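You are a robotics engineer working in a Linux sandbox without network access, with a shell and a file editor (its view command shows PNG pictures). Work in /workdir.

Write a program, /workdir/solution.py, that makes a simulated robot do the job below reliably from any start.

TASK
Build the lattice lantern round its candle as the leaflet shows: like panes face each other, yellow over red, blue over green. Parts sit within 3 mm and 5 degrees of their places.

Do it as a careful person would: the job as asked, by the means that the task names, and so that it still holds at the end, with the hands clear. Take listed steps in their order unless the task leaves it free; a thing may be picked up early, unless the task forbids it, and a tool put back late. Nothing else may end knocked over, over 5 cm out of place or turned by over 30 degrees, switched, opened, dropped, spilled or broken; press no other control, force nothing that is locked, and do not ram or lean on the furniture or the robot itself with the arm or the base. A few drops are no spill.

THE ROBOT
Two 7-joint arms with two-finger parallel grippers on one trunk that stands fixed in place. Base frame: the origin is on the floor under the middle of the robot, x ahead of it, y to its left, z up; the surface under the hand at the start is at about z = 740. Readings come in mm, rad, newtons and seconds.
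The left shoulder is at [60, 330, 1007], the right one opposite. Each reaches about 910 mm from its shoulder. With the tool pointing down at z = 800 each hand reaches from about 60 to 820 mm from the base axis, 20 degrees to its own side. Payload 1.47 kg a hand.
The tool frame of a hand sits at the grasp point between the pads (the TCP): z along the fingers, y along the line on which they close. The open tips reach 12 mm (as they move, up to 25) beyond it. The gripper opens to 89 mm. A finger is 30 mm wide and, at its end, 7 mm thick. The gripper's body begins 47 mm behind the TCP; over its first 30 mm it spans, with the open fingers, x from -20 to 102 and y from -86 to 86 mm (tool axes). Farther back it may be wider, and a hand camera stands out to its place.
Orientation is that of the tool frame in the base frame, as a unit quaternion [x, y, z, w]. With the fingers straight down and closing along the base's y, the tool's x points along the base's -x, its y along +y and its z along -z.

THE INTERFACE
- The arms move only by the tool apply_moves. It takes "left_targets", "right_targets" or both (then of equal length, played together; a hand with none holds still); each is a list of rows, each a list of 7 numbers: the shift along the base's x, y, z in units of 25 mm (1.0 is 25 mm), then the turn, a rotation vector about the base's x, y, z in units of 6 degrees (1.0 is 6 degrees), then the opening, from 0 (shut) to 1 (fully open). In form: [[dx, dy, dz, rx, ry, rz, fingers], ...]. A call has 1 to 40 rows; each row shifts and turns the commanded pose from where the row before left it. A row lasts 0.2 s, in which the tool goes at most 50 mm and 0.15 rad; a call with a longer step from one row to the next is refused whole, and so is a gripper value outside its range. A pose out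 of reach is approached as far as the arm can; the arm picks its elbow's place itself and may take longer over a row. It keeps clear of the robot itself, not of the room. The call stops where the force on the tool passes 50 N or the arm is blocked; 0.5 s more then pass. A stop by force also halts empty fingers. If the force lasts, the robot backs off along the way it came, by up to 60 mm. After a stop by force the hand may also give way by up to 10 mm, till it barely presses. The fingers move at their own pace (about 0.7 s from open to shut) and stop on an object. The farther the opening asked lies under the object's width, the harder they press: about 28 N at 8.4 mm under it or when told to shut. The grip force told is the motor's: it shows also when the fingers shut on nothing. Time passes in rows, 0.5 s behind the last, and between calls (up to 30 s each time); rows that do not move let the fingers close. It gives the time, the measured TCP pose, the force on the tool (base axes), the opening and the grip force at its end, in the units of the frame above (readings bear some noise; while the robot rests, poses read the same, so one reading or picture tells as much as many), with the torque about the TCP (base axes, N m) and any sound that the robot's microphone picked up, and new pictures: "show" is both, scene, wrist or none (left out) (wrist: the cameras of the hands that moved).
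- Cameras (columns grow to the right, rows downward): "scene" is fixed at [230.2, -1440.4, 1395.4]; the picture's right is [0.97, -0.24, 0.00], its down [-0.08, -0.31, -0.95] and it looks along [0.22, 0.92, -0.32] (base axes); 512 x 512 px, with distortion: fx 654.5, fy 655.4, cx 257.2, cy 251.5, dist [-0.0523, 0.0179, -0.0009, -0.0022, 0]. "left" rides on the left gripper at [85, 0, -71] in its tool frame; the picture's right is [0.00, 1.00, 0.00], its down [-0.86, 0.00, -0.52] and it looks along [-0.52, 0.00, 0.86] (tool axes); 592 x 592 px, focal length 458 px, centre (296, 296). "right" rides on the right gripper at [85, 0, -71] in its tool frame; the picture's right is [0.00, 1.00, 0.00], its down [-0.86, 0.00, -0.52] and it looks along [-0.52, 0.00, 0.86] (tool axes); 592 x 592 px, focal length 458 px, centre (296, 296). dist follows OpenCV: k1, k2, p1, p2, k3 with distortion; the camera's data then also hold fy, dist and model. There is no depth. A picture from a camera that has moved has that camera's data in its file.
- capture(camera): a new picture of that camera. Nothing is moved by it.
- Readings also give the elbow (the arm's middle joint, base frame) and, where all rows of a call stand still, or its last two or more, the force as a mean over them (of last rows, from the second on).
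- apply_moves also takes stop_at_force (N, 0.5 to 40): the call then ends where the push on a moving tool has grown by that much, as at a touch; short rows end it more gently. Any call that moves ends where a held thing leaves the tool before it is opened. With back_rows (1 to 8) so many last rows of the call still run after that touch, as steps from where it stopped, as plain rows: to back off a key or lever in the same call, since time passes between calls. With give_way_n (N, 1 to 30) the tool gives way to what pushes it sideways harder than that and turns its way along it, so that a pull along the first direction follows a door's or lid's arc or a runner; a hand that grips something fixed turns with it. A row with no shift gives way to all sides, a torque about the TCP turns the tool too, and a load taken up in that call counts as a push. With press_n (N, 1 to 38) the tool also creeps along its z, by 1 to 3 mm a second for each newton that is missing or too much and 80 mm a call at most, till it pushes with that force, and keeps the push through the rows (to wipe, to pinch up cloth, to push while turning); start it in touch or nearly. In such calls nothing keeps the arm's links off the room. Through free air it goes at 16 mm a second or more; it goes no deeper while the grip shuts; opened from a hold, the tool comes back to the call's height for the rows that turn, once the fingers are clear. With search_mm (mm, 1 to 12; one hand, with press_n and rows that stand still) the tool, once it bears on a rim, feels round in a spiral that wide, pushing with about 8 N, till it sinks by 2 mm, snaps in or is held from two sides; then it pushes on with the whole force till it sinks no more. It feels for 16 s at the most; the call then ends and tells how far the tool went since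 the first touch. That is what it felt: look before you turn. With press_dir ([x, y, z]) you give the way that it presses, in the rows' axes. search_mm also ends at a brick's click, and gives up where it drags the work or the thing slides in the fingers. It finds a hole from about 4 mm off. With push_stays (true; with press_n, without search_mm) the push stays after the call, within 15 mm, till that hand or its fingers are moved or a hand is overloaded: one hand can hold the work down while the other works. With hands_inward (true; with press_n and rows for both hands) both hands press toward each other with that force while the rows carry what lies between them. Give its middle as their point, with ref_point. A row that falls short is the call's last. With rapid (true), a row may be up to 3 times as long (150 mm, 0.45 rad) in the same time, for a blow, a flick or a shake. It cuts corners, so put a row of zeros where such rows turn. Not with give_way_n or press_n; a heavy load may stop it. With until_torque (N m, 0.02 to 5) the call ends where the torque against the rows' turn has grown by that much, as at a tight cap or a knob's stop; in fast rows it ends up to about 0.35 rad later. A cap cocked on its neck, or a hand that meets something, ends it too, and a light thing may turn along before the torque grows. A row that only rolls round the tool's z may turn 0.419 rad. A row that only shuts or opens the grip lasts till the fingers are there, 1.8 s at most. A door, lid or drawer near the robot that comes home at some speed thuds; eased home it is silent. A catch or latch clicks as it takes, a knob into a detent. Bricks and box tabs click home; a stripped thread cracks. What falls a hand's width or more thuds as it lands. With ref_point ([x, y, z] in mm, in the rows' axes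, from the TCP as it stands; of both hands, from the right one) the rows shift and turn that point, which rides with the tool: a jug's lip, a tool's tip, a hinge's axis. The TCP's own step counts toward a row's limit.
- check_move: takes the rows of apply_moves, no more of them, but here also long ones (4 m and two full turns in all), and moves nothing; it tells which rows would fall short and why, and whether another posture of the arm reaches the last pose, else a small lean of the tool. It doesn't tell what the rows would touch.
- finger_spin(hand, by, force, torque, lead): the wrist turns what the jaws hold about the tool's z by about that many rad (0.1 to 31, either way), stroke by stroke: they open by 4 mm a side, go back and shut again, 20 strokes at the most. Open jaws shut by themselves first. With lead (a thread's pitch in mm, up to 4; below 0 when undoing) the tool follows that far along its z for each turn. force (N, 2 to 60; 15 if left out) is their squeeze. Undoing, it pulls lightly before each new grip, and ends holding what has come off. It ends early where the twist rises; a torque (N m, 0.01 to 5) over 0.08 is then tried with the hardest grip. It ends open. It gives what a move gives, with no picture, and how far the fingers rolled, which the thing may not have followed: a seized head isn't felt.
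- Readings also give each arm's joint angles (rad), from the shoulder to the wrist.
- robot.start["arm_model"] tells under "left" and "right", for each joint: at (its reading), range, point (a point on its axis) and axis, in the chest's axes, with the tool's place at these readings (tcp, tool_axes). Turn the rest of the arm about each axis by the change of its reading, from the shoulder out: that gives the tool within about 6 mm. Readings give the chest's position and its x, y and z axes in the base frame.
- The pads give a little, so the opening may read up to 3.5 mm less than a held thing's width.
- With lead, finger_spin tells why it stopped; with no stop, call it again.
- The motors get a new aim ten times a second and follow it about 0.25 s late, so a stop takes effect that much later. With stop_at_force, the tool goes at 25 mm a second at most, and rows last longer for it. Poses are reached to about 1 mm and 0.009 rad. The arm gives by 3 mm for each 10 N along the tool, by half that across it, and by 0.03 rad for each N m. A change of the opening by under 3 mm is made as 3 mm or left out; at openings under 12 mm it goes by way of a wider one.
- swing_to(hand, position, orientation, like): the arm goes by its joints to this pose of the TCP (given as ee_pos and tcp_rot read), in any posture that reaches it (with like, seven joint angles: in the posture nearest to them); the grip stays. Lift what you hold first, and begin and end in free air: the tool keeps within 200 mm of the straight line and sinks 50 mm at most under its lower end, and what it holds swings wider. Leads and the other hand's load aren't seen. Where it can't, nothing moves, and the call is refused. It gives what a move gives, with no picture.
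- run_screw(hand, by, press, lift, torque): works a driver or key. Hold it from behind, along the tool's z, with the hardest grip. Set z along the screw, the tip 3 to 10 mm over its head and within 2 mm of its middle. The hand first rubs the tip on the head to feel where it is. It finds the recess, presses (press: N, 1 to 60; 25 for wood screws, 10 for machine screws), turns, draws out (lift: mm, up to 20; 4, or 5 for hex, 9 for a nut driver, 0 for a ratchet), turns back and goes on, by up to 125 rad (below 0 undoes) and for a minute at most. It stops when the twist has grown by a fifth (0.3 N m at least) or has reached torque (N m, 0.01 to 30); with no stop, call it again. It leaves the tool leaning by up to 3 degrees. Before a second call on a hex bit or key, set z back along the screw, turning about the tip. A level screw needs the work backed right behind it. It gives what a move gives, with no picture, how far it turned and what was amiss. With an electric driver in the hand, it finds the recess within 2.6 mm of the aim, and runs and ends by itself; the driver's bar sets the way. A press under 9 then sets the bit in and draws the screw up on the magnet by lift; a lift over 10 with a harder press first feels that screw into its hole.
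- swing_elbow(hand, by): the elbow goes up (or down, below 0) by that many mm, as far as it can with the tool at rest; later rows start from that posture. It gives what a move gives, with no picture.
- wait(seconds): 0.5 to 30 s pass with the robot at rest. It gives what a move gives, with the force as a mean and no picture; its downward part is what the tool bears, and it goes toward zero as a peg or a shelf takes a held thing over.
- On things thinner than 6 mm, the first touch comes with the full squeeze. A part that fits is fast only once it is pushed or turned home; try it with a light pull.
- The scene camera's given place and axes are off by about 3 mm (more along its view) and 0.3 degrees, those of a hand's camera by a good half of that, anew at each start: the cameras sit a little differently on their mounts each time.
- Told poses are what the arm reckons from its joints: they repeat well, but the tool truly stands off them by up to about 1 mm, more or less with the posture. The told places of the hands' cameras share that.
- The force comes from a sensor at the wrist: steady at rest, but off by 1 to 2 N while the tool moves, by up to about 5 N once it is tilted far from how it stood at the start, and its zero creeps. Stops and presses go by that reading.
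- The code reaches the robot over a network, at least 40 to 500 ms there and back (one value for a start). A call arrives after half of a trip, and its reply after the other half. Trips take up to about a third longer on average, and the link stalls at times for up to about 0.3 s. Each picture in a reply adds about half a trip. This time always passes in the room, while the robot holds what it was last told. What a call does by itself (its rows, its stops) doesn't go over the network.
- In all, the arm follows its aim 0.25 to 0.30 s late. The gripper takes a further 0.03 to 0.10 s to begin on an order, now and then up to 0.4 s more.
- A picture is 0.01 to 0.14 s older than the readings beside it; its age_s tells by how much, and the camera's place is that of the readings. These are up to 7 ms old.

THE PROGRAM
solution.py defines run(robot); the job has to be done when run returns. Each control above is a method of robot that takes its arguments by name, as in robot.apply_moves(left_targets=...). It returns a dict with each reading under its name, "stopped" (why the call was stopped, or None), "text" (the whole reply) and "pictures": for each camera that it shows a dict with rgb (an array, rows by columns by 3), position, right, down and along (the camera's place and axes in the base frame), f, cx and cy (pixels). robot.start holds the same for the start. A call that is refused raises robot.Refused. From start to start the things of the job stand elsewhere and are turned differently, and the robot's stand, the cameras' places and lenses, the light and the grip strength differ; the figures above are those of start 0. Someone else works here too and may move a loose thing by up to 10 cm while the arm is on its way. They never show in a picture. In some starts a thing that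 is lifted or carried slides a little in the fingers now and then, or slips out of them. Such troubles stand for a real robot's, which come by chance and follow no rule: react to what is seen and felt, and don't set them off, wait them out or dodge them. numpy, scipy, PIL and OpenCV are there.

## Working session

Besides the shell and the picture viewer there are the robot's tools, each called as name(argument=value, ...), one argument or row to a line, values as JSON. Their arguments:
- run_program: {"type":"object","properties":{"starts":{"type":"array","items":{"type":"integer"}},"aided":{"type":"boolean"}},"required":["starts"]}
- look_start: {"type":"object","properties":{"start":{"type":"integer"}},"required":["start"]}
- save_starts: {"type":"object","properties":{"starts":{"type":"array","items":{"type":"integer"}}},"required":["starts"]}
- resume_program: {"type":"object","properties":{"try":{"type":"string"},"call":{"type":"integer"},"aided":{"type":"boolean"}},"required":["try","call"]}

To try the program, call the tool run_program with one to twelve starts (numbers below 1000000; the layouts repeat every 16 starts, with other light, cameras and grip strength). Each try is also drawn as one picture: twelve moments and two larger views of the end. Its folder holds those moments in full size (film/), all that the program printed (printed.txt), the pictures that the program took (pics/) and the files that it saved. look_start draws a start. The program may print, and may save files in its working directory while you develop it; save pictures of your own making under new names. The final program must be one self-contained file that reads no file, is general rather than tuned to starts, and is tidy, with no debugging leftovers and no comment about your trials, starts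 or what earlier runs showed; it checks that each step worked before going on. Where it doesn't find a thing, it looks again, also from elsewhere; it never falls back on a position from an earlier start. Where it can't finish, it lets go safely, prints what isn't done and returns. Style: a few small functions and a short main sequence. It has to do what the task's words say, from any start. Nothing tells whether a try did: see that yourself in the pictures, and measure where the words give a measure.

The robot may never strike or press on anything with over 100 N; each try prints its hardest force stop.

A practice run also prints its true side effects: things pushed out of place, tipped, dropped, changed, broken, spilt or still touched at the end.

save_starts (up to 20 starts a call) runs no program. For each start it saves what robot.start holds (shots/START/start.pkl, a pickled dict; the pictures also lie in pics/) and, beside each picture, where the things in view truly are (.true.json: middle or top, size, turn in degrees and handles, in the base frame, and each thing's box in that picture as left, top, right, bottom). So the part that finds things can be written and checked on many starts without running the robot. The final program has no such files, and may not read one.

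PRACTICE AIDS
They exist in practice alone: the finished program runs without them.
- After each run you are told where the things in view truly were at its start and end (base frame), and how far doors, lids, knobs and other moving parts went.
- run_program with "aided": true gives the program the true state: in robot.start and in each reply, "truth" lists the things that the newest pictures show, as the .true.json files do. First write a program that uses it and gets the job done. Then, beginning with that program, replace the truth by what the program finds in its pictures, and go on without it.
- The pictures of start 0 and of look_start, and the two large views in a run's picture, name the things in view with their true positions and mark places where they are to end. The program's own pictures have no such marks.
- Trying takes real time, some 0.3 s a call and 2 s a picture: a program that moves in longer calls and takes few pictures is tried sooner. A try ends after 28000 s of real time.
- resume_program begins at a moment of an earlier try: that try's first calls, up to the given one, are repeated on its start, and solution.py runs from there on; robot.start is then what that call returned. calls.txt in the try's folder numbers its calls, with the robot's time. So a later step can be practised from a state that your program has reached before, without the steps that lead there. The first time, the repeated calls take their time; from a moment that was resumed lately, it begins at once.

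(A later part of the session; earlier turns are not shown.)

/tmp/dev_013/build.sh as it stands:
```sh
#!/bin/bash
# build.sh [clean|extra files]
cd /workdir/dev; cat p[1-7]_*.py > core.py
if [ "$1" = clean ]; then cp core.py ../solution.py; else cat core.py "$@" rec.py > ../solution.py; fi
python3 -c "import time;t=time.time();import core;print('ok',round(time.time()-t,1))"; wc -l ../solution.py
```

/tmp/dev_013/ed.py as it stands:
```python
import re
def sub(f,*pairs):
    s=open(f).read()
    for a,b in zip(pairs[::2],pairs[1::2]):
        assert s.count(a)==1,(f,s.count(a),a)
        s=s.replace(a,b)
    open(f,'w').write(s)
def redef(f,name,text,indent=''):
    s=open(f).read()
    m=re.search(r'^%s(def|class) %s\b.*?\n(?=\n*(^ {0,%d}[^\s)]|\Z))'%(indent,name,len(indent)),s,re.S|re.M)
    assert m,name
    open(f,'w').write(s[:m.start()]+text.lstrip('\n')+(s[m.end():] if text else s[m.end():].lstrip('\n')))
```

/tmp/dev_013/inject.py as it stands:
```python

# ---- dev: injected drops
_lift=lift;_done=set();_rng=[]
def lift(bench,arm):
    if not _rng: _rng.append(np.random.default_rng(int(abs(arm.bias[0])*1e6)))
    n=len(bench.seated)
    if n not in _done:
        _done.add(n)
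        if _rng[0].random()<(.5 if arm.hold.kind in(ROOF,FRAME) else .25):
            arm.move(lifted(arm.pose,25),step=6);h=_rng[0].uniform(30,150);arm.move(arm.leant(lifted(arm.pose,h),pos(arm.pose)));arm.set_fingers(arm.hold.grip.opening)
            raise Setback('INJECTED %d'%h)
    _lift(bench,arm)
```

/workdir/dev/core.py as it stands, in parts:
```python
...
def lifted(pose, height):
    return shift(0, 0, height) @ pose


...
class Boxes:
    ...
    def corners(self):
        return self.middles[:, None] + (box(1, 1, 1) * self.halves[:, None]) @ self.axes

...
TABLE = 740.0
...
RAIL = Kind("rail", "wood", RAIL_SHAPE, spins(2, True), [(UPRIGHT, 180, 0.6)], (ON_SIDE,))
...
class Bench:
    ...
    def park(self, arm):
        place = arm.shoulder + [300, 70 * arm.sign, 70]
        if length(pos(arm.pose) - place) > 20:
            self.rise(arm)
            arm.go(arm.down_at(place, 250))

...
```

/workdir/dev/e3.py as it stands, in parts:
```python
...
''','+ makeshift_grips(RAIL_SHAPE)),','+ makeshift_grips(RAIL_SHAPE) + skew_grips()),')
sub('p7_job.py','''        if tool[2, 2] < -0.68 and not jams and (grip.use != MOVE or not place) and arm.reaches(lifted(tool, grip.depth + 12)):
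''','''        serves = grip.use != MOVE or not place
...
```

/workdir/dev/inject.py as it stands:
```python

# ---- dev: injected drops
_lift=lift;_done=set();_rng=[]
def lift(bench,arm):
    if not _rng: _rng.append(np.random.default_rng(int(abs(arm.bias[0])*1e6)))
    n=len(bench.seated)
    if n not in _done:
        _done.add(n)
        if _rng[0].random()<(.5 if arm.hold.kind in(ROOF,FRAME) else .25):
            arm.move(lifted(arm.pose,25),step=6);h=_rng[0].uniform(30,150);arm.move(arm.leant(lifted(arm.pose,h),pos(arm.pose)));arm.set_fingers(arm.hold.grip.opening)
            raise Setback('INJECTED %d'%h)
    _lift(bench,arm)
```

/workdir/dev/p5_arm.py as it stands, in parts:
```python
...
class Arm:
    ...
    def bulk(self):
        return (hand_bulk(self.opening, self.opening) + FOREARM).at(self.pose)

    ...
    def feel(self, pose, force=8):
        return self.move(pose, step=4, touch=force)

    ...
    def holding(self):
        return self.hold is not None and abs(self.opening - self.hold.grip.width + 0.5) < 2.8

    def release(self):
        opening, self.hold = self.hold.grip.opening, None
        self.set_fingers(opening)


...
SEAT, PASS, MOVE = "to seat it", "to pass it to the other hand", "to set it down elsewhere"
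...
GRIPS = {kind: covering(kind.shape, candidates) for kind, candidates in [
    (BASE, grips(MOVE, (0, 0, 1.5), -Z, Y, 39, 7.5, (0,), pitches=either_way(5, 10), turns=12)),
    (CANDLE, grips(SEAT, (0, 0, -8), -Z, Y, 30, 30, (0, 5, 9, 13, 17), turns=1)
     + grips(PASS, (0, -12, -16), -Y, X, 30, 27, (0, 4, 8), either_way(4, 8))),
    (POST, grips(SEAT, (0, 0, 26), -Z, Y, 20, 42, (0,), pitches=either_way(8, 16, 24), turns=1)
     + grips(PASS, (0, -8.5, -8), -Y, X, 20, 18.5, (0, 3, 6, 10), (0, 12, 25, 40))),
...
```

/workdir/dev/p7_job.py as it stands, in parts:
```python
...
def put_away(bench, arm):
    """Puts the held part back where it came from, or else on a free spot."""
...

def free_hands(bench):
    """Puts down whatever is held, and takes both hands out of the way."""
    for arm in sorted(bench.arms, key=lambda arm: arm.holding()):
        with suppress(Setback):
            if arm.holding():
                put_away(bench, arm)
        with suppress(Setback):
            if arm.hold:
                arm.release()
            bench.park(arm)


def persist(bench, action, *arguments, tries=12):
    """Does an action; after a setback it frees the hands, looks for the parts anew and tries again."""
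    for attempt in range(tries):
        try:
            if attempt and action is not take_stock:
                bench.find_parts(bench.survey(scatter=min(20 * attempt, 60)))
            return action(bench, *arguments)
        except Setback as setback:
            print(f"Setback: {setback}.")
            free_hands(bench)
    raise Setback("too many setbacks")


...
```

```bash
cd /workdir && grep -H -E "left the tool|slipped out|thud" runs/01[2346]_*/out.txt | grep -v "PRINT.*left the tool" | sed -E 's#runs/##; s#/out.txt.##; s/; the commanded.*//' | cut -c1-170
```

```text
012_start21302  2178   ! apply l [561.6 329.9 987.2] F [0.4 0.2 0.2] op 0.0 ['heard: thud', 'stopped in row 8 (left hand): the held thing left the tool
012_start4 378   618   ! apply r [643.4 -47.1 898.7] F [-0.1 -0.2  0.3] op 0.0 ['stopped in row 4 (right hand): the held thing left the tool
013_start1 333   505   ! apply r [613.4 -98.4 971.6] F [-0.1  0.   0.3] op 16.9 ['heard: thud']
013_start10 162   276   ! apply l [721.7 349.4 963.9] F [ 0.8 -0.1 -0.6] op 0.0 ['stopped in row 4 (left hand): the held thing left the tool
013_start10 364   583   ! apply r [ 678.9 -332.   913.4] F [ 0.7 -0.5  0.2] op 16.7 ['heard: thud']
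013_start10 432   690   ! apply r [ 683.4 -327.4  940.9] F [ 0.5 -0.6  0.5] op 0.0 ['heard: thud', 'stopped in row 7 (right hand): the held thing left the tool
013_start10 919  1454   ! apply r [ 742.2 -316.1  910.7] F [ 0.6 -0.6  0.1] op 16.7 ['heard: thud']
013_start11 225   343   ! apply l [722.5 419.2 994.3] F [-0.3 -0.2  0.2] op 33.2 ['heard: thud']
013_start11 326   507   ! apply l [743.  420.2 968.6] F [-0.4 -0.3  0. ] op 33.2 ['heard: thud']
013_start111079  1651   ! apply r [ 694.  -301.7  957.9] F [0.7 0.1 0.3] op 16.8 ['heard: thud']
013_start111200  1827   ! apply r [ 733.8 -306.7  902. ] F [ 0.5 -0.3  0.3] op 16.8 ['heard: thud']
013_start111408  2107   ! apply l [581.9 394.9 923.8] F [-0.3 -0.4 -0.3] op 33.6 ['heard: thud']
013_start12 191   326   ! apply l [622.2 441.8 994.3] F [0.2 0.2 0. ] op 33.3 ['heard: thud']
013_start12 292   495   ! apply l [621.9 497.6 966.6] F [-0.2 -0.4  0.6] op 33.3 ['heard: thud']
013_start12 534   912   ! apply l [410.1 439.7 860.5] F [-1.  -0.8  0. ] op 24.9 ['heard: thud']
013_start14 127   271   ! apply l [ 621.7  343.7 1012.6] F [-0.3 -0.2  0.1] op 33.2 ['heard: thud']
013_start14 337   634   ! apply r [ 559.7 -314.9  916. ] F [0.3 0.1 0. ] op 16.8 ['heard: thud']
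013_start14 459   855   ! apply r [ 521.5 -312.8  960. ] F [ 0.6  0.2 -0.4] op 16.8 ['heard: thud']
013_start14 562  1042   ! apply r [ 648.3 -210.4  973.1] F [ 0.1  0.  -0.1] op 16.8 ['heard: thud']
013_start15  83   177   ! apply l [543.5 221.1 951.3] F [-0.5 -0.1  0.1] op 42.4 ['heard: thud']
013_start15 427   814   ! apply r [ 565.4 -317.4  955.9] F [-0.2 -0.2 -0.4] op 16.8 ['heard: thud']
013_start5 127   247   ! apply l [ 622.   349.2 1013.6] F [ 0.1 -0.5 -0.3] op 33.2 ['heard: thud']
013_start5 219   416   ! apply l [ 622.   293.6 1029.5] F [ 0.1  0.  -0.5] op 33.2 ['heard: thud']
013_start5 651  1184   ! apply l [582.3 239.4 939.7] F [ 0.3 -1.2 -0.7] op 24.8 ['heard: thud']
013_start5 829  1488   ! apply l [351.6 260.4 819.9] F [-0.2 -0.7 -0.6] op 0.0 ['stops so far: 1, the hardest at 50 N', 'stopped in row 3 (left hand): the held thing left
013_start51076  1914   ! apply r [ 550.8 -219.9  950.8] F [ 0.7  0.9 -0.3] op 16.8 ['heard: thud', 'stops so far: 1, the hardest at 50 N']
013_start51202  2134   ! apply r [ 439.9 -386.7  948.1] F [-0.1  0.2 -0.4] op 38.0 ['heard: thud', 'stops so far: 1, the hardest at 50 N']
013_start8 296   514   ! apply l [761.3 253.  996.9] F [-0.2  0.1  0.2] op 33.2 ['heard: thud']
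013_start8 620  1119   ! apply l [600.7 244.6 895.4] F [-0.5 -0.4 -0.2] op 24.9 ['heard: thud']
013_start8 939  1659   ! apply l [636.6 408.7 967.1] F [-0.4 -0.4 -0.4] op 33.6 ['heard: thud']
014_start17 225   392   ! apply l [610.1 446.5 996.1] F [ 0.1 -0.8  0.3] op 33.1 ['heard: thud']
014_start17 531   892   ! apply l [354.3 525.4 856.9] F [-0.5 -0.6  0.4] op 24.8 ['heard: thud']
014_start17 828  1368   ! apply r [ 607.2 -210.6  926.5] F [-0.8  0.4 -0.4] op 16.8 ['heard: thud']
014_start17 920  1513   ! apply r [ 560.8 -104.3  943.9] F [-0.4  0.1 -0.4] op 16.8 ['heard: thud']
014_start18 510   906   ! apply l [454.  385.2 883.8] F [ 0.   0.3 -1.5] op 24.7 ['heard: thud']
014_start18 511   908   ! apply l [454.4 385.2 947. ] F [-0.1  0.6 -1. ] op 24.7 ['heard: thud']
014_start18 612  1089   ! apply l [551.7 145.5 886.4] F [-0.4  0.4 -1.2] op 24.7 ['heard: thud']
014_start19 390   803   ! apply l [722.5 293.7 960. ] F [ 0.  -0.4  0.1] op 33.2 ['heard: thud']
014_start19 942  1804   ! apply r [ 637.2 -274.   944.1] F [0.9 0.8 1.6] op 16.8 ['heard: thud']
014_start191137  2146   ! apply r [ 528.5 -335.4  918.3] F [0.6 0.7 1.5] op 38.4 ['heard: thud']
014_start20 556  1051   ! apply l [387.  476.2 855.9] F [0.1 0.1 0.3] op 24.8 ['heard: thud']
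014_start20 649  1220   ! apply l [422.3 423.1 878.3] F [0.2 0.1 0.1] op 24.8 ['heard: thud']
014_start21 191   296   ! apply l [621.9 237.  998.4] F [-0.4  0.   0.1] op 33.2 ['heard: thud']
014_start21 283   434   ! apply l [621.8 180.9 987. ] F [-0.1  0.1 -0.1] op 33.2 ['heard: thud']
014_start21 388   589   ! apply r [ 572.3 -331.1  928.3] F [-0.2  0.7  0.4] op 16.7 ['heard: thud']
014_start21 478   732   ! apply r [ 616.2 -222.7  951. ] F [-0.4  0.5  0.3] op 0.0 ['stopped in row 7 (right hand): the held thing left the tool
014_start22 212   406   ! apply l [ 621.7  299.6 1013.6] F [ 0.3 -0.4  0. ] op 33.2 ['heard: thud']
014_start22 313   588   ! apply l [ 622.   243.5 1029. ] F [ 0.5 -0.3 -0.2] op 33.2 ['heard: thud']
014_start22 683  1232   ! apply l [448.9 155.1 937.9] F [ 0.6 -0.5 -0.2] op 24.9 ['heard: thud']
014_start22 884  1574   ! apply r [ 519.6 -332.9  950.4] F [0.  0.6 0.5] op 16.7 ['heard: thud']
014_start221004  1777   ! apply r [ 558.9 -335.6  957.1] F [-0.1  0.6  0.4] op 0.0 ['stopped in row 8 (right hand): the held thing left the tool
014_start221079  1907   ! apply l [ 450.8 -133.8 1092.8] F [0.9 0.  0.2] op 80.3 ['heard: thud', 'stopped in row 1 (right hand): the held thing left the tool
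014_start23 621  1078   ! apply l [426.8 307.4 797.4] F [-0.1 -0.3 -0.5] op 0.0 ['stopped in row 4 (left hand): the held thing left the tool
014_start23 743  1293   ! apply l [466.7 249.9 878. ] F [ 0.1  0.5 -0.4] op 24.8 ['heard: thud']
014_start231157  1975   ! apply l [568.3 282.3 908.6] F [ 0.5  0.  -0.6] op 0.0 ['stopped in row 5 (left hand): the held thing left the tool
014_start25 191   359   ! apply l [ 722.4  343.1 1011.8] F [-0.4  0.1 -0.1] op 33.3 ['heard: thud']
014_start25 292   566   ! apply l [ 716.   287.9 1018. ] F [-0.3 -0.4 -0.5] op 33.3 ['heard: thud']
014_start25 425   798   ! apply l [ 739.7  290.6 1003.1] F [ 0.5 -0.5 -0.3] op 33.3 ['heard: thud']
014_start251045  1882   ! apply l [540.6 268.  894.7] F [-0.5 -1.2  0.2] op 24.8 ['heard: thud']
014_start251492  2649   ! apply l [626.6 325.2 899.2] F [ 0.1 -0.9 -0.4] op 33.7 ['heard: thud']
014_start26 195   330   ! apply l [722.5 293.6 985.5] F [-0.1  0.1  0.2] op 33.1 ['heard: thud']
014_start26 395   642   ! apply r [ 680.6 -332.6  906.9] F [-0.2  0.8  0.4] op 16.8 ['heard: thud']
014_start26 813  1325   ! apply l [522.9 287.7 865.9] F [ 0.9  0.1 -0.6] op 24.7 ['heard: thud']
014_start26 981  1589   ! apply r [ 613.4 -236.   919.3] F [-0.5  1.1  0.4] op 16.8 ['heard: thud']
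014_start28  83   165   ! apply l [513.9 306.3 957.3] F [0.1 0.1 0. ] op 43.1 ['heard: thud']
014_start28 187   334   ! apply l [ 621.3  331.5 1028. ] F [-0.2 -0.1 -0.2] op 33.2 ['heard: thud']
014_start28 428   738   ! apply r [ 604.7 -118.6  943.2] F [ 0.  -0.4  0.5] op 16.7 ['heard: thud']
014_start28 587  1007   ! apply r [ 651.8 -120.9  947.4] F [-0.2 -0.4  0.6] op 16.7 ['heard: thud']
014_start281094  1816   ! apply r [ 639.8 -230.6  824. ] F [0.2 0.1 0.4] op 0.0 ['stopped in row 4 (right hand): the held thing left the tool
014_start281244  2035   ! apply l [533.2 448.  924.7] F [ 0.7  0.3 -0.7] op 33.5 ['heard: thud']
014_start30 127   275   ! apply l [621.1 341.7 987.7] F [ 0.  -0.1 -0.4] op 33.2 ['heard: thud']
014_start30 219   444   ! apply l [ 621.2  285.2 1005. ] F [-0.2 -0.2 -0.2] op 33.2 ['heard: thud']
014_start30 519   980   ! apply r [ 521.5 -312.1  924. ] F [ 0.  -0.4  0.3] op 16.7 ['heard: thud']
014_start30 610  1144   ! apply r [ 647.9 -211.1  969.2] F [-0.2 -0.4  0. ] op 16.7 ['heard: thud']
014_start30 777  1448   ! apply l [530.8 467.  857.7] F [-0.1 -0.2  0. ] op 24.9 ['heard: thud']
014_start301010  1868   ! apply r [ 600.2 -317.8  915.1] F [ 0.  -0.6 -0.4] op 16.7 ['heard: thud']
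014_start301235  2257   ! apply r [ 388.3 -153.   952.2] F [-0.6 -0.1  0.1] op 38.1 ['heard: thud']
014_start31 191   313   ! apply l [669.5 230.1 999.2] F [0.7 1.1 0. ] op 33.3 ['heard: thud']
014_start31 283   457   ! apply l [676.8 397.9 987.8] F [ 0.7  0.4 -0.6] op 33.3 ['heard: thud']
014_start31 397   646   ! apply r [ 595.3 -320.5  929.6] F [-0.1 -0.1  0.4] op 16.6 ['heard: thud']
014_start31 550   890   ! apply r [ 679.4 -213.2  909.7] F [-0.3  0.1  0. ] op 16.6 ['heard: thud']
014_start31 750  1201   ! apply l [574.7 301.4 937.2] F [ 0.5 -0.5 -1.2] op 25.3 ['heard: thud']
014_start311064  1669   ! apply l [583.4 423.8 892.5] F [ 0.9  0.8 -0.5] op 33.6 ['heard: thud']
016_start115  85   186   ! apply r [605.    2.3 805.7] F [ 0.   0.3 -0.3] op 0.0 ['stopped in row 7 (right hand): the held thing left the tool
016_start115 816  1420   ! apply r [ 548.7 -238.9  797.2] F [ 0.2  0.1 -0.3] op 0.0 ['stopped in row 4 (right hand): the held thing left the tool
016_start116 372   714   ! apply r [ 523.8 -157.6  890. ] F [-0.2  0.2 -0.1] op 0.0 ['stopped in row 4 (right hand): the held thing left the tool
016_start116 667  1262   ! apply l [379.4 310.1 852.3] F [-1.3  0.3 -0.6] op 21.6 ['stopped in row 4 (left hand): the held thing left the tool
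016_start116 839  1572   ! apply r [ 603.8 -158.3  976.8] F [ 0.4  0.  -0.4] op 0.0 ['heard: thud', 'stopped in row 8 (right hand): the held thing left the tool
016_start126 367   629   ! apply r [ 519.5 -312.3  837.6] F [-0.3 -0.2  0. ] op 0.0 ['stopped in row 1 (right hand): the held thing left the tool
016_start126 633  1049   ! apply l [562.1 151.2 869. ] F [ 0.2  0.3 -0.5] op 0.0 ['stopped in row 5 (left hand): the held thing left the tool
```

```bash
cd /workdir/dev && python3 - <<'E'
from ed import *
redef('p7_job.py','free_hands','''
def free_hands(bench):
    """Puts away whatever is held, or else sets it down where it is, and takes both hands out of the way."""
    for arm in sorted(bench.arms, key=lambda arm: arm.holding()):
        with suppress(Setback):
            if arm.holding():
                put_away(bench, arm)
        with suppress(Setback):
            if arm.holding():
                arm.feel(lifted(arm.pose, TABLE - arm.bulk.corners()[..., 2].min()), force=5)
        with suppress(Setback):
            if arm.hold:
                arm.release()
            bench.park(arm)
''')
sub('p7_job.py','except Setback as setback:','except (Setback, ValueError, cv2.error) as setback:')
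E
cat > skew.py <<'E'

# ---- dev: prefer skew grips
for _g in GRIPS[RAIL]:
    if _g.use==MOVE and 60<_g.width<68: _g.cost-=30
E
bash build.sh inject.py skew.py
```

```text
ok 1.1
1732 ../solution.py
```

run_program(
  starts=[32,33,34,35,36,37,38,40,41,43,45,46],
  aided=true,
)

```text
start 32: the program ran to its end; ended at 1595 s after 1035 calls; force stops 0; side effects: none; picture: runs/017_start32/film.png
truly, at the start (base frame, mm): lantern base middle [554.0, 32.0, 758.0], turned 178.0 degrees; grooved post middle [719.0, 405.0, 818.0], turned -87.0 degrees; grooved post middle [722.0, 349.0, 818.0], turned -87.0 degrees; grooved post middle [725.0, 293.0, 818.0], turned -87.0 degrees; grooved post middle [729.0, 237.0, 818.0], turned -87.0 degrees; red pane middle [655.0, -268.0, 774.0], turned -87.0 degrees; yellow pane middle [650.0, -158.0, 774.0], turned -87.0 degrees; cross rail middle [706.0, 185.0, 746.0], turned -166.0 degrees; green pane middle [730.0, -154.0, 774.0], turned -87.0 degrees; blue pane middle [695.0, -266.0, 774.0], turned -87.0 degrees; cross rail middle [522.0, 339.0, 757.0], turned -26.0 degrees; red pane middle [690.0, -156.0, 774.0], turned -87.0 degrees; yellow pane middle [735.0, -264.0, 774.0], turned -87.0 degrees; cross rail middle [604.0, 264.0, 757.0], turned -164.0 degrees; green pane middle [615.0, -269.0, 774.0], turned -87.0 degrees; blue pane middle [610.0, -159.0, 774.0], turned -87.0 degrees
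truly, at the end (base frame, mm): lantern base middle [554.0, 32.0, 758.0], turned 178.0 degrees; grooved post middle [515.0, 74.0, 824.0], turned -92.0 degrees; grooved post middle [595.0, 71.0, 823.0], turned -2.0 degrees; grooved post middle [513.0, -6.0, 823.0], turned -1.0 degrees; red pane middle [556.0, 72.0, 792.0], turned 178.0 degrees; yellow pane middle [556.0, 72.0, 854.0], turned 178.0 degrees; cross rail middle [515.0, 34.0, 823.0], turned 88.0 degrees; green pane middle [514.0, 34.0, 792.0], turned -92.0 degrees; blue pane middle [515.0, 34.0, 854.0], turned -92.0 degrees; cross rail middle [556.0, 72.0, 823.0], turned -2.0 degrees; top frame middle [554.0, 32.0, 886.0], turned 178.0 degrees; brass roof middle [555.0, 32.0, 915.0], turned -92.0 degrees; teal cloth middle [529.0, -575.0, 758.0], its own corners [[511.0, -569.0, 741.0], [466.0, -505.0, 755.0], [518.0, -473.0, 749.0], [606.0, -656.0, 741.0]], 30% lying open; post board middle [612.0, 315.0, 751.0], turned -87.0 degrees
The lantern is built.

start 33: the program ran to its end; ended at 1983 s after 1299 calls; force stops 0; side effects: none; picture: runs/017_start33/film.png
truly, at the start (base frame, mm): lantern base middle [613.0, 154.0, 758.0], turned -47.0 degrees; grooved post middle [609.0, 503.0, 818.0], turned -89.0 degrees; grooved post middle [610.0, 447.0, 818.0], turned -89.0 degrees; grooved post middle [611.0, 391.0, 818.0], turned -89.0 degrees; grooved post middle [612.0, 335.0, 818.0], turned -89.0 degrees; red pane middle [568.0, -213.0, 774.0], turned -86.0 degrees; yellow pane middle [561.0, -103.0, 774.0], turned -86.0 degrees; cross rail middle [354.0, 525.0, 757.0], turned 124.0 degrees; green pane middle [641.0, -98.0, 774.0], turned -86.0 degrees; blue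 pane middle [608.0, -210.0, 774.0], turned -86.0 degrees; cross rail middle [667.0, 355.0, 746.0], turned -89.0 degrees; red pane middle [601.0, -100.0, 774.0], turned -86.0 degrees; yellow pane middle [648.0, -207.0, 774.0], turned -86.0 degrees; cross rail middle [439.0, 384.0, 757.0], turned 19.0 degrees; green pane middle [528.0, -215.0, 774.0], turned -86.0 degrees; blue pane middle [521.0, -106.0, 774.0], turned -86.0 degrees
truly, at the end (base frame, mm): lantern base middle [543.0, 79.0, 758.0], turned -47.0 degrees; grooved post middle [600.0, 77.0, 823.0], turned 133.0 degrees; grooved post middle [541.0, 22.0, 823.0], turned -137.0 degrees; grooved post middle [486.0, 81.0, 824.0], turned -137.0 degrees; grooved post middle [545.0, 136.0, 823.0], turned -47.0 degrees; red pane middle [515.0, 109.0, 792.0], turned -137.0 degrees; yellow pane middle [516.0, 108.0, 854.0], turned -137.0 degrees; cross rail middle [514.0, 51.0, 823.0], turned -47.0 degrees; green pane middle [514.0, 51.0, 792.0], turned 133.0 degrees; blue pane middle [514.0, 51.0, 854.0], turned 133.0 degrees; cross rail middle [516.0, 108.0, 823.0], turned -137.0 degrees; top frame middle [544.0, 79.0, 886.0], turned -137.0 degrees; brass roof middle [544.0, 78.0, 915.0], turned -137.0 degrees; teal cloth middle [429.0, -476.0, 758.0], its own corners [[411.0, -470.0, 741.0], [366.0, -405.0, 755.0], [418.0, -373.0, 749.0], [506.0, -556.0, 741.0]], 30% lying open; post board middle [499.0, 417.0, 751.0], turned -89.0 degrees; glass holder middle [628.0, -408.0, 778.0], turned -90.0 degrees
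The lantern is built.

start 34: the program ran to its end; ended at 1104 s after 624 calls; force stops 0; side effects: none; picture: runs/017_start34/film.png
truly, at the start (base frame, mm): lantern base middle [631.0, -22.0, 758.0], turned -5.0 degrees; grooved post middle [729.0, 363.0, 818.0], turned -90.0 degrees; grooved post middle [728.0, 307.0, 818.0], turned -90.0 degrees; grooved post middle [728.0, 251.0, 818.0], turned -90.0 degrees; grooved post middle [728.0, 195.0, 818.0], turned -90.0 degrees; red pane middle [648.0, -325.0, 774.0], turned -88.0 degrees; yellow pane middle [644.0, -215.0, 774.0], turned -88.0 degrees; cross rail middle [648.0, 200.0, 757.0], turned 84.0 degrees; green pane middle [724.0, -212.0, 774.0], turned -88.0 degrees; blue pane middle [688.0, -323.0, 774.0], turned -88.0 degrees; cross rail middle [460.0, 384.0, 754.0], turned 22.0 degrees; red pane middle [684.0, -213.0, 774.0], turned -88.0 degrees; yellow pane middle [728.0, -322.0, 774.0], turned -88.0 degrees; cross rail middle [554.0, 149.0, 754.0], turned -30.0 degrees; green pane middle [608.0, -326.0, 774.0], turned -88.0 degrees; blue pane middle [604.0, -216.0, 774.0], turned -88.0 degrees
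truly, at the end (base frame, mm): lantern base middle [600.0, 0.0, 758.0], turned -5.0 degrees; grooved post middle [557.0, -37.0, 823.0], turned -95.0 degrees; grooved post middle [564.0, 43.0, 823.0], turned -95.0 degrees; grooved post middle [636.0, -43.0, 823.0], turned -94.0 degrees; grooved post middle [751.0, 195.0, 818.0], turned -90.0 degrees; red pane middle [648.0, -325.0, 774.0], turned -88.0 degrees; yellow pane middle [644.0, -215.0, 774.0], turned -88.0 degrees; cross rail middle [500.0, 79.0, 747.0], turned 84.0 degrees; green pane middle [724.0, -212.0, 774.0], turned -88.0 degrees; blue pane middle [688.0, -323.0, 774.0], turned -88.0 degrees; cross rail middle [460.0, 384.0, 754.0], turned 22.0 degrees; red pane middle [684.0, -213.0, 774.0], turned -88.0 degrees; cross rail middle [554.0, 149.0, 753.0], turned -30.0 degrees; green pane middle [608.0, -326.0, 774.0], turned -88.0 degrees; blue pane middle [604.0, -216.0, 774.0], turned -88.0 degrees; cross rail middle [486.0, 243.0, 757.0], turned 60.0 degrees
    ^^^^^^^^^^^^^^^^^^^^^^^^^^^^^^^
RuntimeError: dev abort

start 35: the program ran to its end; ended at 1588 s after 1033 calls; force stops 0; side effects: none; picture: runs/017_start35/film.png
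truly, at the start (base frame, mm): lantern base middle [645.0, -8.0, 758.0], turned -149.0 degrees; grooved post middle [722.0, 349.0, 818.0], turned -90.0 degrees; grooved post middle [722.0, 293.0, 818.0], turned -90.0 degrees; grooved post middle [722.0, 237.0, 818.0], turned -90.0 degrees; grooved post middle [722.0, 181.0, 818.0], turned -90.0 degrees; red pane middle [657.0, -391.0, 774.0], turned -100.0 degrees; yellow pane middle [675.0, -282.0, 774.0], turned -100.0 degrees; cross rail middle [542.0, 167.0, 757.0], turned 149.0 degrees; green pane middle [754.0, -296.0, 774.0], turned -100.0 degrees; blue pane middle [696.0, -397.0, 774.0], turned -100.0 degrees; cross rail middle [637.0, 125.0, 746.0], turned -179.0 degrees; red pane middle [715.0, -289.0, 774.0], turned -100.0 degrees; yellow pane middle [735.0, -404.0, 774.0], turned -100.0 degrees; cross rail middle [456.0, 152.0, 755.0], turned -12.0 degrees; green pane middle [617.0, -384.0, 774.0], turned -100.0 degrees; blue pane middle [636.0, -275.0, 774.0], turned -100.0 degrees
truly, at the end (base frame, mm): lantern base middle [599.0, -1.0, 758.0], turned -149.0 degrees; grooved post middle [586.0, -56.0, 823.0], turned -149.0 degrees; grooved post middle [655.0, -15.0, 823.0], turned -59.0 degrees; grooved post middle [614.0, 54.0, 824.0], turned -59.0 degrees; grooved post middle [545.0, 13.0, 824.0], turned -149.0 degrees; red pane middle [621.0, -35.0, 792.0], turned -149.0 degrees; green pane middle [566.0, -21.0, 792.0], turned -59.0 degrees; blue pane middle [566.0, -21.0, 854.0], turned -60.0 degrees; cross rail middle [566.0, -21.0, 823.0], turned 121.0 degrees; red pane middle [579.0, 35.0, 792.0], turned -149.0 degrees; yellow pane middle [580.0, 34.0, 854.0], turned -149.0 degrees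; cross rail middle [579.0, 34.0, 823.0], turned 31.0 degrees; cross rail middle [620.0, -35.0, 823.0], turned 31.0 degrees; top frame middle [600.0, 0.0, 886.0], turned 121.0 degrees; brass roof middle [601.0, 0.0, 915.0], turned -149.0 degrees; teal cloth middle [529.0, -625.0, 758.0], its own corners [[511.0, -619.0, 741.0], [466.0, -555.0, 755.0], [518.0, -523.0, 749.0], [606.0, -706.0, 741.0]], 30% lying open
The lantern is built.

start 36: the program ran to its end; ended at 2291 s after 1412 calls; force stops 0; side effects: none; picture: runs/017_start36/film.png
truly, at the start (base frame, mm): lantern base middle [494.0, 140.0, 758.0], turned -144.0 degrees; grooved post middle [628.0, 547.0, 818.0], turned -84.0 degrees; grooved post middle [633.0, 491.0, 818.0], turned -84.0 degrees; grooved post middle [639.0, 435.0, 818.0], turned -84.0 degrees; grooved post middle [645.0, 379.0, 818.0], turned -84.0 degrees; red pane middle [564.0, -158.0, 774.0], turned -90.0 degrees; yellow pane middle [564.0, -48.0, 774.0], turned -90.0 degrees; cross rail middle [409.0, 543.0, 757.0], turned 173.0 degrees; green pane middle [644.0, -48.0, 774.0], turned -90.0 degrees; blue pane middle [604.0, -158.0, 774.0], turned -90.0 degrees; cross rail middle [422.0, 424.0, 757.0], turned 43.0 degrees; red pane middle [604.0, -48.0, 774.0], turned -90.0 degrees; yellow pane middle [644.0, -158.0, 774.0], turned -90.0 degrees; cross rail middle [387.0, 476.0, 757.0], turned -16.0 degrees; green pane middle [524.0, -158.0, 774.0], turned -90.0 degrees; blue pane middle [524.0, -48.0, 774.0], turned -90.0 degrees
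truly, at the end (base frame, mm): lantern base middle [494.0, 140.0, 758.0], turned -144.0 degrees; grooved post middle [550.0, 131.0, 823.0], turned -54.0 degrees; grooved post middle [485.0, 84.0, 824.0], turned -144.0 degrees; grooved post middle [438.0, 148.0, 824.0], turned -144.0 degrees; grooved post middle [503.0, 196.0, 823.0], turned -144.0 degrees; red pane middle [471.0, 173.0, 792.0], turned -144.0 degrees; yellow pane middle [470.0, 172.0, 854.0], turned -144.0 degrees; cross rail middle [463.0, 116.0, 823.0], turned 126.0 degrees; cross rail middle [518.0, 108.0, 823.0], turned 36.0 degrees; red pane middle [518.0, 108.0, 792.0], turned -144.0 degrees; yellow pane middle [518.0, 108.0, 854.0], turned -144.0 degrees; cross rail middle [471.0, 172.0, 823.0], turned 36.0 degrees; green pane middle [462.0, 116.0, 792.0], turned -54.0 degrees; blue pane middle [461.0, 116.0, 854.0], turned -54.0 degrees; top frame middle [494.0, 140.0, 886.0], turned -54.0 degrees; brass roof middle [495.0, 141.0, 915.0], turned -145.0 degrees
The lantern is built.

start 37: the program ran to its end; ended at 1356 s after 769 calls; force stops 0; side effects: none; picture: runs/017_start37/film.png
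truly, at the start (base frame, mm): lantern base middle [513.0, -13.0, 758.0], turned 156.0 degrees; grooved post middle [622.0, 349.0, 818.0], turned -90.0 degrees; grooved post middle [622.0, 293.0, 818.0], turned -90.0 degrees; grooved post middle [622.0, 237.0, 818.0], turned -90.0 degrees; grooved post middle [622.0, 181.0, 818.0], turned -90.0 degrees; red pane middle [573.0, -330.0, 774.0], turned -92.0 degrees; yellow pane middle [577.0, -220.0, 774.0], turned -92.0 degrees; cross rail middle [385.0, 121.0, 746.0], turned -10.0 degrees; green pane middle [657.0, -223.0, 774.0], turned -92.0 degrees; blue pane middle [613.0, -332.0, 774.0], turned -92.0 degrees; cross rail middle [522.0, 151.0, 757.0], turned 169.0 degrees; red pane middle [617.0, -222.0, 774.0], turned -92.0 degrees; yellow pane middle [653.0, -333.0, 774.0], turned -92.0 degrees; cross rail middle [351.0, 260.0, 747.0], turned 103.0 degrees; green pane middle [533.0, -329.0, 774.0], turned -92.0 degrees; blue pane middle [537.0, -219.0, 774.0], turned -92.0 degrees
truly, at the end (base frame, mm): lantern base middle [513.0, -13.0, 758.0], turned 156.0 degrees; grooved post middle [493.0, 40.0, 823.0], turned -114.0 degrees; grooved post middle [460.0, -33.0, 823.0], turned -114.0 degrees; grooved post middle [534.0, -66.0, 823.0], turned -24.0 degrees; grooved post middle [566.0, 8.0, 823.0], turned -24.0 degrees; red pane middle [477.0, 4.0, 792.0], turned -113.0 degrees; yellow pane middle [752.0, -241.0, 764.0], turned -92.0 degrees; cross rail middle [385.0, 121.0, 746.0], turned -10.0 degrees; green pane middle [674.0, -86.0, 742.0], turned 88.0 degrees; blue pane middle [613.0, -332.0, 774.0], turned -92.0 degrees; cross rail middle [522.0, 151.0, 757.0], turned 169.0 degrees; red pane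 middle [550.0, -28.0, 792.0], turned -114.0 degrees; yellow pane middle [653.0, -333.0, 774.0], turned -92.0 degrees; cross rail middle [351.0, 260.0, 747.0], turned 103.0 degrees; green pane middle [497.0, -49.0, 792.0], turned 156.0 degrees; blue pane middle [537.0, -219.0, 774.0], turned -92.0 degrees
    ^^^^^^^^^^^^^^^^^^^^^^^^^^^^^^^
RuntimeError: dev abort

start 38: the program ran to its end; ended at 2114 s after 1345 calls; force stops 0; side effects: none; picture: runs/017_start38/film.png
truly, at the start (base frame, mm): lantern base middle [613.0, -39.0, 758.0], turned -116.0 degrees; grooved post middle [622.0, 299.0, 818.0], turned -90.0 degrees; grooved post middle [622.0, 243.0, 818.0], turned -90.0 degrees; grooved post middle [622.0, 187.0, 818.0], turned -90.0 degrees; grooved post middle [622.0, 131.0, 818.0], turned -90.0 degrees; red pane middle [552.0, -445.0, 774.0], turned -94.0 degrees; yellow pane middle [559.0, -336.0, 774.0], turned -94.0 degrees; cross rail middle [435.0, 270.0, 757.0], turned -90.0 degrees; green pane middle [639.0, -341.0, 774.0], turned -94.0 degrees; blue pane middle [592.0, -448.0, 774.0], turned -94.0 degrees; cross rail middle [449.0, 155.0, 757.0], turned -54.0 degrees; red pane middle [599.0, -338.0, 774.0], turned -94.0 degrees; yellow pane middle [632.0, -451.0, 774.0], turned -94.0 degrees; cross rail middle [488.0, 347.0, 747.0], turned 171.0 degrees; green pane middle [512.0, -443.0, 774.0], turned -94.0 degrees; blue pane middle [519.0, -333.0, 774.0], turned -94.0 degrees
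truly, at the end (base frame, mm): lantern base middle [584.0, -32.0, 758.0], turned -116.0 degrees; grooved post middle [566.0, 22.0, 823.0], turned -116.0 degrees; grooved post middle [530.0, -50.0, 823.0], turned -117.0 degrees; grooved post middle [602.0, -86.0, 823.0], turned -117.0 degrees; grooved post middle [638.0, -14.0, 823.0], turned -116.0 degrees; red pane middle [549.0, -14.0, 792.0], turned 64.0 degrees; yellow pane middle [549.0, -14.0, 854.0], turned -116.0 degrees; cross rail middle [549.0, -14.0, 823.0], turned -116.0 degrees; cross rail middle [567.0, -68.0, 823.0], turned -26.0 degrees; green pane middle [566.0, -68.0, 792.0], turned -26.0 degrees; blue pane middle [567.0, -68.0, 854.0], turned 154.0 degrees; top frame middle [585.0, -32.0, 886.0], turned 154.0 degrees; brass roof middle [585.0, -32.0, 915.0], turned -26.0 degrees; pane board middle [514.0, -388.0, 751.0], turned -94.0 degrees; post board middle [510.0, 215.0, 751.0], turned -90.0 degrees; teal cloth middle [429.0, -676.0, 758.0], its own corners [[411.0, -670.0, 741.0], [366.0, -605.0, 755.0], [418.0, -573.0, 749.0], [506.0, -756.0, 741.0]], 30% lying open
The lantern is built.

start 40: the program ran to its end; ended at 1255 s after 814 calls; force stops 0; side effects: lantern rail3 on the floor; picture: runs/017_start40/film.png
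truly, at the start (base frame, mm): lantern base middle [585.0, 66.0, 758.0], turned -105.0 degrees; grooved post middle [757.0, 422.0, 818.0], turned -87.0 degrees; grooved post middle [760.0, 366.0, 818.0], turned -87.0 degrees; grooved post middle [762.0, 310.0, 818.0], turned -87.0 degrees; grooved post middle [765.0, 254.0, 818.0], turned -87.0 degrees; red pane middle [695.0, -277.0, 774.0], turned -102.0 degrees; yellow pane middle [719.0, -169.0, 774.0], turned -102.0 degrees; cross rail middle [678.0, 303.0, 757.0], turned 1.0 degrees; green pane middle [797.0, -187.0, 774.0], turned -102.0 degrees; blue pane middle [734.0, -285.0, 774.0], turned -102.0 degrees; cross rail middle [601.0, 245.0, 757.0], turned -63.0 degrees; red pane middle [758.0, -178.0, 774.0], turned -102.0 degrees; yellow pane middle [773.0, -294.0, 774.0], turned -102.0 degrees; cross rail middle [508.0, 346.0, 757.0], turned -173.0 degrees; green pane middle [656.0, -268.0, 774.0], turned -102.0 degrees; blue pane middle [680.0, -161.0, 774.0], turned -102.0 degrees
truly, at the end (base frame, mm): lantern base middle [569.0, 38.0, 758.0], turned -105.0 degrees; grooved post middle [597.0, -11.0, 823.0], turned -105.0 degrees; grooved post middle [541.0, 87.0, 823.0], turned -104.0 degrees; grooved post middle [520.0, 10.0, 823.0], turned -106.0 degrees; grooved post middle [618.0, 66.0, 823.0], turned -105.0 degrees; yellow pane middle [719.0, -169.0, 774.0], turned -102.0 degrees; cross rail middle [559.0, -1.0, 823.0], turned -15.0 degrees; green pane middle [580.0, 76.0, 792.0], turned 165.0 degrees; blue pane middle [734.0, -285.0, 774.0], turned -102.0 degrees; yellow pane middle [773.0, -294.0, 774.0], turned -102.0 degrees; green pane middle [559.0, -1.0, 792.0], turned 165.0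 degrees; blue pane middle [680.0, -161.0, 774.0], turned -102.0 degrees; cross rail middle [395.0, 49.0, 6.0], turned -6.0 degrees; top frame middle [559.0, -240.0, 757.0], turned 80.0 degrees; brass roof middle [636.0, 409.0, 780.0], turned -176.0 degrees; teal cloth middle [579.0, -575.0, 758.0], its own corners [[561.0, -569.0, 741.0], [516.0, -505.0, 755.0], [568.0, -473.0, 749.0], [656.0, -656.0, 741.0]], 30% lying open
    ^^^^^^^^^^^^^^^^^^^^^^^^^^^^^^^
RuntimeError: dev abort

start 41: the program ran to its end; ended at 1892 s after 1252 calls; force stops 0; side effects: none; picture: runs/017_start41/film.png
truly, at the start (base frame, mm): lantern base middle [714.0, 40.0, 758.0], turned 71.0 degrees; grooved post middle [722.0, 399.0, 818.0], turned -90.0 degrees; grooved post middle [722.0, 343.0, 818.0], turned -90.0 degrees; grooved post middle [722.0, 287.0, 818.0], turned -90.0 degrees; grooved post middle [722.0, 231.0, 818.0], turned -90.0 degrees; red pane middle [652.0, -284.0, 774.0], turned -92.0 degrees; yellow pane middle [656.0, -174.0, 774.0], turned -92.0 degrees; cross rail middle [510.0, 456.0, 746.0], turned 0.0 degrees; green pane middle [736.0, -176.0, 774.0], turned -92.0 degrees; blue pane middle [692.0, -285.0, 774.0], turned -92.0 degrees; cross rail middle [751.0, 456.0, 746.0], turned -44.0 degrees; red pane middle [696.0, -175.0, 774.0], turned -92.0 degrees; yellow pane middle [732.0, -286.0, 774.0], turned -92.0 degrees; cross rail middle [540.0, 268.0, 757.0], turned 82.0 degrees; green pane middle [612.0, -282.0, 774.0], turned -92.0 degrees; blue pane middle [616.0, -172.0, 774.0], turned -92.0 degrees
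truly, at the end (base frame, mm): lantern base middle [599.0, -1.0, 758.0], turned 71.0 degrees; grooved post middle [624.0, -52.0, 824.0], turned -111.0 degrees; grooved post middle [548.0, -25.0, 824.0], turned -109.0 degrees; grooved post middle [575.0, 50.0, 824.0], turned -109.0 degrees; grooved post middle [651.0, 24.0, 824.0], turned -109.0 degrees; cross rail middle [613.0, 37.0, 823.0], turned 161.0 degrees; green pane middle [562.0, 13.0, 792.0], turned -109.0 degrees; blue pane middle [562.0, 13.0, 854.0], turned -109.0 degrees; cross rail middle [562.0, 13.0, 823.0], turned -109.0 degrees; red pane middle [613.0, 37.0, 792.0], turned 161.0 degrees; yellow pane middle [613.0, 37.0, 854.0], turned 160.0 degrees; top frame middle [600.0, -1.0, 886.0], turned 70.0 degrees; brass roof middle [600.0, -2.0, 915.0], turned -19.0 degrees; teal cloth middle [529.0, -575.0, 758.0], its own corners [[511.0, -569.0, 741.0], [466.0, -505.0, 755.0], [518.0, -473.0, 749.0], [606.0, -656.0, 741.0]], 30% lying open; post board middle [610.0, 315.0, 751.0], turned -90.0 degrees
The lantern is built.

start 43: the program ran to its end; ended at 1256 s after 811 calls; force stops 0; side effects: none; picture: runs/017_start43/film.png
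truly, at the start (base frame, mm): lantern base middle [611.0, 30.0, 758.0], turned -29.0 degrees; grooved post middle [722.0, 418.0, 818.0], turned -87.0 degrees; grooved post middle [725.0, 362.0, 818.0], turned -87.0 degrees; grooved post middle [728.0, 306.0, 818.0], turned -87.0 degrees; grooved post middle [731.0, 250.0, 818.0], turned -87.0 degrees; red pane middle [654.0, -298.0, 774.0], turned -97.0 degrees; yellow pane middle [668.0, -189.0, 774.0], turned -97.0 degrees; cross rail middle [500.0, 185.0, 746.0], turned -1.0 degrees; green pane middle [747.0, -199.0, 774.0], turned -97.0 degrees; blue pane middle [694.0, -303.0, 774.0], turned -97.0 degrees; cross rail middle [594.0, 219.0, 757.0], turned -91.0 degrees; red pane middle [707.0, -194.0, 774.0], turned -97.0 degrees; yellow pane middle [734.0, -308.0, 774.0], turned -97.0 degrees; cross rail middle [460.0, 314.0, 747.0], turned -80.0 degrees; green pane middle [615.0, -293.0, 774.0], turned -97.0 degrees; blue pane middle [628.0, -184.0, 774.0], turned -97.0 degrees
truly, at the end (base frame, mm): lantern base middle [588.0, 21.0, 758.0], turned -29.0 degrees; grooved post middle [534.0, 6.0, 823.0], turned -119.0 degrees; grooved post middle [573.0, 76.0, 823.0], turned -119.0 degrees; grooved post middle [604.0, -33.0, 823.0], turned -119.0 degrees; grooved post middle [643.0, 36.0, 823.0], turned -119.0 degrees; red pane middle [554.0, 41.0, 792.0], turned -119.0 degrees; yellow pane middle [599.0, -429.0, 764.0], turned -97.0 degrees; cross rail middle [500.0, 185.0, 746.0], turned -1.0 degrees; green pane middle [570.0, -14.0, 792.0], turned 151.0 degrees; blue pane middle [694.0, -303.0, 774.0], turned -97.0 degrees; cross rail middle [594.0, 219.0, 757.0], turned -91.0 degrees; yellow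 pane middle [734.0, -308.0, 774.0], turned -97.0 degrees; cross rail middle [460.0, 314.0, 747.0], turned -80.0 degrees; green pane middle [584.0, -83.0, 742.0], turned 162.0 degrees; blue pane middle [459.0, -58.0, 764.0], turned -97.0 degrees; cross rail middle [651.0, 245.0, 757.0], turned 82.0 degrees
    ^^^^^^^^^^^^^^^^^^^^^^^^^^^^^^^
RuntimeError: dev abort

start 45: the program ran to its end; ended at 1809 s after 1199 calls; force stops 0; side effects: none; picture: runs/017_start45/film.png
truly, at the start (base frame, mm): lantern base middle [468.0, -24.0, 758.0], turned 34.0 degrees; grooved post middle [617.0, 347.0, 818.0], turned -87.0 degrees; grooved post middle [621.0, 291.0, 818.0], turned -87.0 degrees; grooved post middle [624.0, 236.0, 818.0], turned -87.0 degrees; grooved post middle [627.0, 180.0, 818.0], turned -87.0 degrees; red pane middle [566.0, -340.0, 774.0], turned -89.0 degrees; yellow pane middle [564.0, -230.0, 774.0], turned -89.0 degrees; cross rail middle [391.0, 171.0, 757.0], turned -72.0 degrees; green pane middle [644.0, -229.0, 774.0], turned -89.0 degrees; blue pane middle [606.0, -340.0, 774.0], turned -89.0 degrees; cross rail middle [465.0, 154.0, 757.0], turned 147.0 degrees; red pane middle [604.0, -230.0, 774.0], turned -89.0 degrees; yellow pane middle [646.0, -339.0, 774.0], turned -89.0 degrees; cross rail middle [383.0, 323.0, 757.0], turned -77.0 degrees; green pane middle [526.0, -341.0, 774.0], turned -89.0 degrees; blue pane middle [524.0, -231.0, 774.0], turned -89.0 degrees
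truly, at the end (base frame, mm): lantern base middle [468.0, -24.0, 758.0], turned 34.0 degrees; grooved post middle [479.0, 31.0, 823.0], turned -145.0 degrees; grooved post middle [413.0, -14.0, 823.0], turned -145.0 degrees; grooved post middle [459.0, -80.0, 824.0], turned -146.0 degrees; grooved post middle [525.0, -35.0, 823.0], turned -56.0 degrees; red pane middle [446.0, 9.0, 792.0], turned 35.0 degrees; yellow pane middle [446.0, 9.0, 854.0], turned -145.0 degrees; cross rail middle [492.0, -57.0, 823.0], turned 34.0 degrees; cross rail middle [436.0, -47.0, 823.0], turned 124.0 degrees; red pane middle [492.0, -57.0, 792.0], turned -146.0 degrees; yellow pane middle [492.0, -57.0, 854.0], turned 34.0 degrees; cross rail middle [447.0, 9.0, 823.0], turned 34.0 degrees; green pane middle [436.0, -47.0, 792.0], turned 124.0 degrees; blue pane middle [437.0, -47.0, 854.0], turned -56.0 degrees; top frame middle [469.0, -25.0, 886.0], turned -55.0 degrees; brass roof middle [469.0, -25.0, 915.0], turned -145.0 degrees
The lantern is built.

start 46: the program ran to its end; ended at 1779 s after 1151 calls; force stops 0; side effects: none; picture: runs/017_start46/film.png
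truly, at the start (base frame, mm): lantern base middle [483.0, 26.0, 758.0], turned -58.0 degrees; grooved post middle [622.0, 399.0, 818.0], turned -90.0 degrees; grooved post middle [622.0, 343.0, 818.0], turned -90.0 degrees; grooved post middle [622.0, 287.0, 818.0], turned -90.0 degrees; grooved post middle [622.0, 231.0, 818.0], turned -90.0 degrees; red pane middle [560.0, -315.0, 774.0], turned -94.0 degrees; yellow pane middle [567.0, -205.0, 774.0], turned -94.0 degrees; cross rail middle [531.0, 469.0, 747.0], turned 179.0 degrees; green pane middle [647.0, -211.0, 774.0], turned -94.0 degrees; blue pane middle [600.0, -318.0, 774.0], turned -94.0 degrees; cross rail middle [370.0, 263.0, 757.0], turned 86.0 degrees; red pane middle [607.0, -208.0, 774.0], turned -94.0 degrees; yellow pane middle [640.0, -320.0, 774.0], turned -94.0 degrees; cross rail middle [423.0, 330.0, 757.0], turned -118.0 degrees; green pane middle [520.0, -312.0, 774.0], turned -94.0 degrees; blue pane middle [528.0, -203.0, 774.0], turned -94.0 degrees
truly, at the end (base frame, mm): lantern base middle [483.0, 26.0, 758.0], turned -58.0 degrees; grooved post middle [471.0, -30.0, 823.0], turned -148.0 degrees; grooved post middle [428.0, 38.0, 823.0], turned -57.0 degrees; grooved post middle [496.0, 81.0, 823.0], turned -58.0 degrees; grooved post middle [539.0, 13.0, 823.0], turned -148.0 degrees; red pane middle [462.0, 60.0, 792.0], turned -147.0 degrees; yellow pane middle [463.0, 60.0, 854.0], turned -148.0 degrees; cross rail middle [450.0, 4.0, 823.0], turned 122.0 degrees; green pane middle [518.0, 47.0, 792.0], turned -58.0 degrees; blue pane middle [518.0, 47.0, 854.0], turned -58.0 degrees; cross rail middle [463.0, 60.0, 823.0], turned -148.0 degrees; red pane middle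 [505.0, -8.0, 792.0], turned -148.0 degrees; yellow pane middle [506.0, -8.0, 854.0], turned -148.0 degrees; cross rail middle [506.0, -8.0, 823.0], turned -148.0 degrees; green pane middle [451.0, 4.0, 792.0], turned -58.0 degrees; blue pane middle [451.0, 4.0, 854.0], turned -58.0 degrees
The lantern is built.
```

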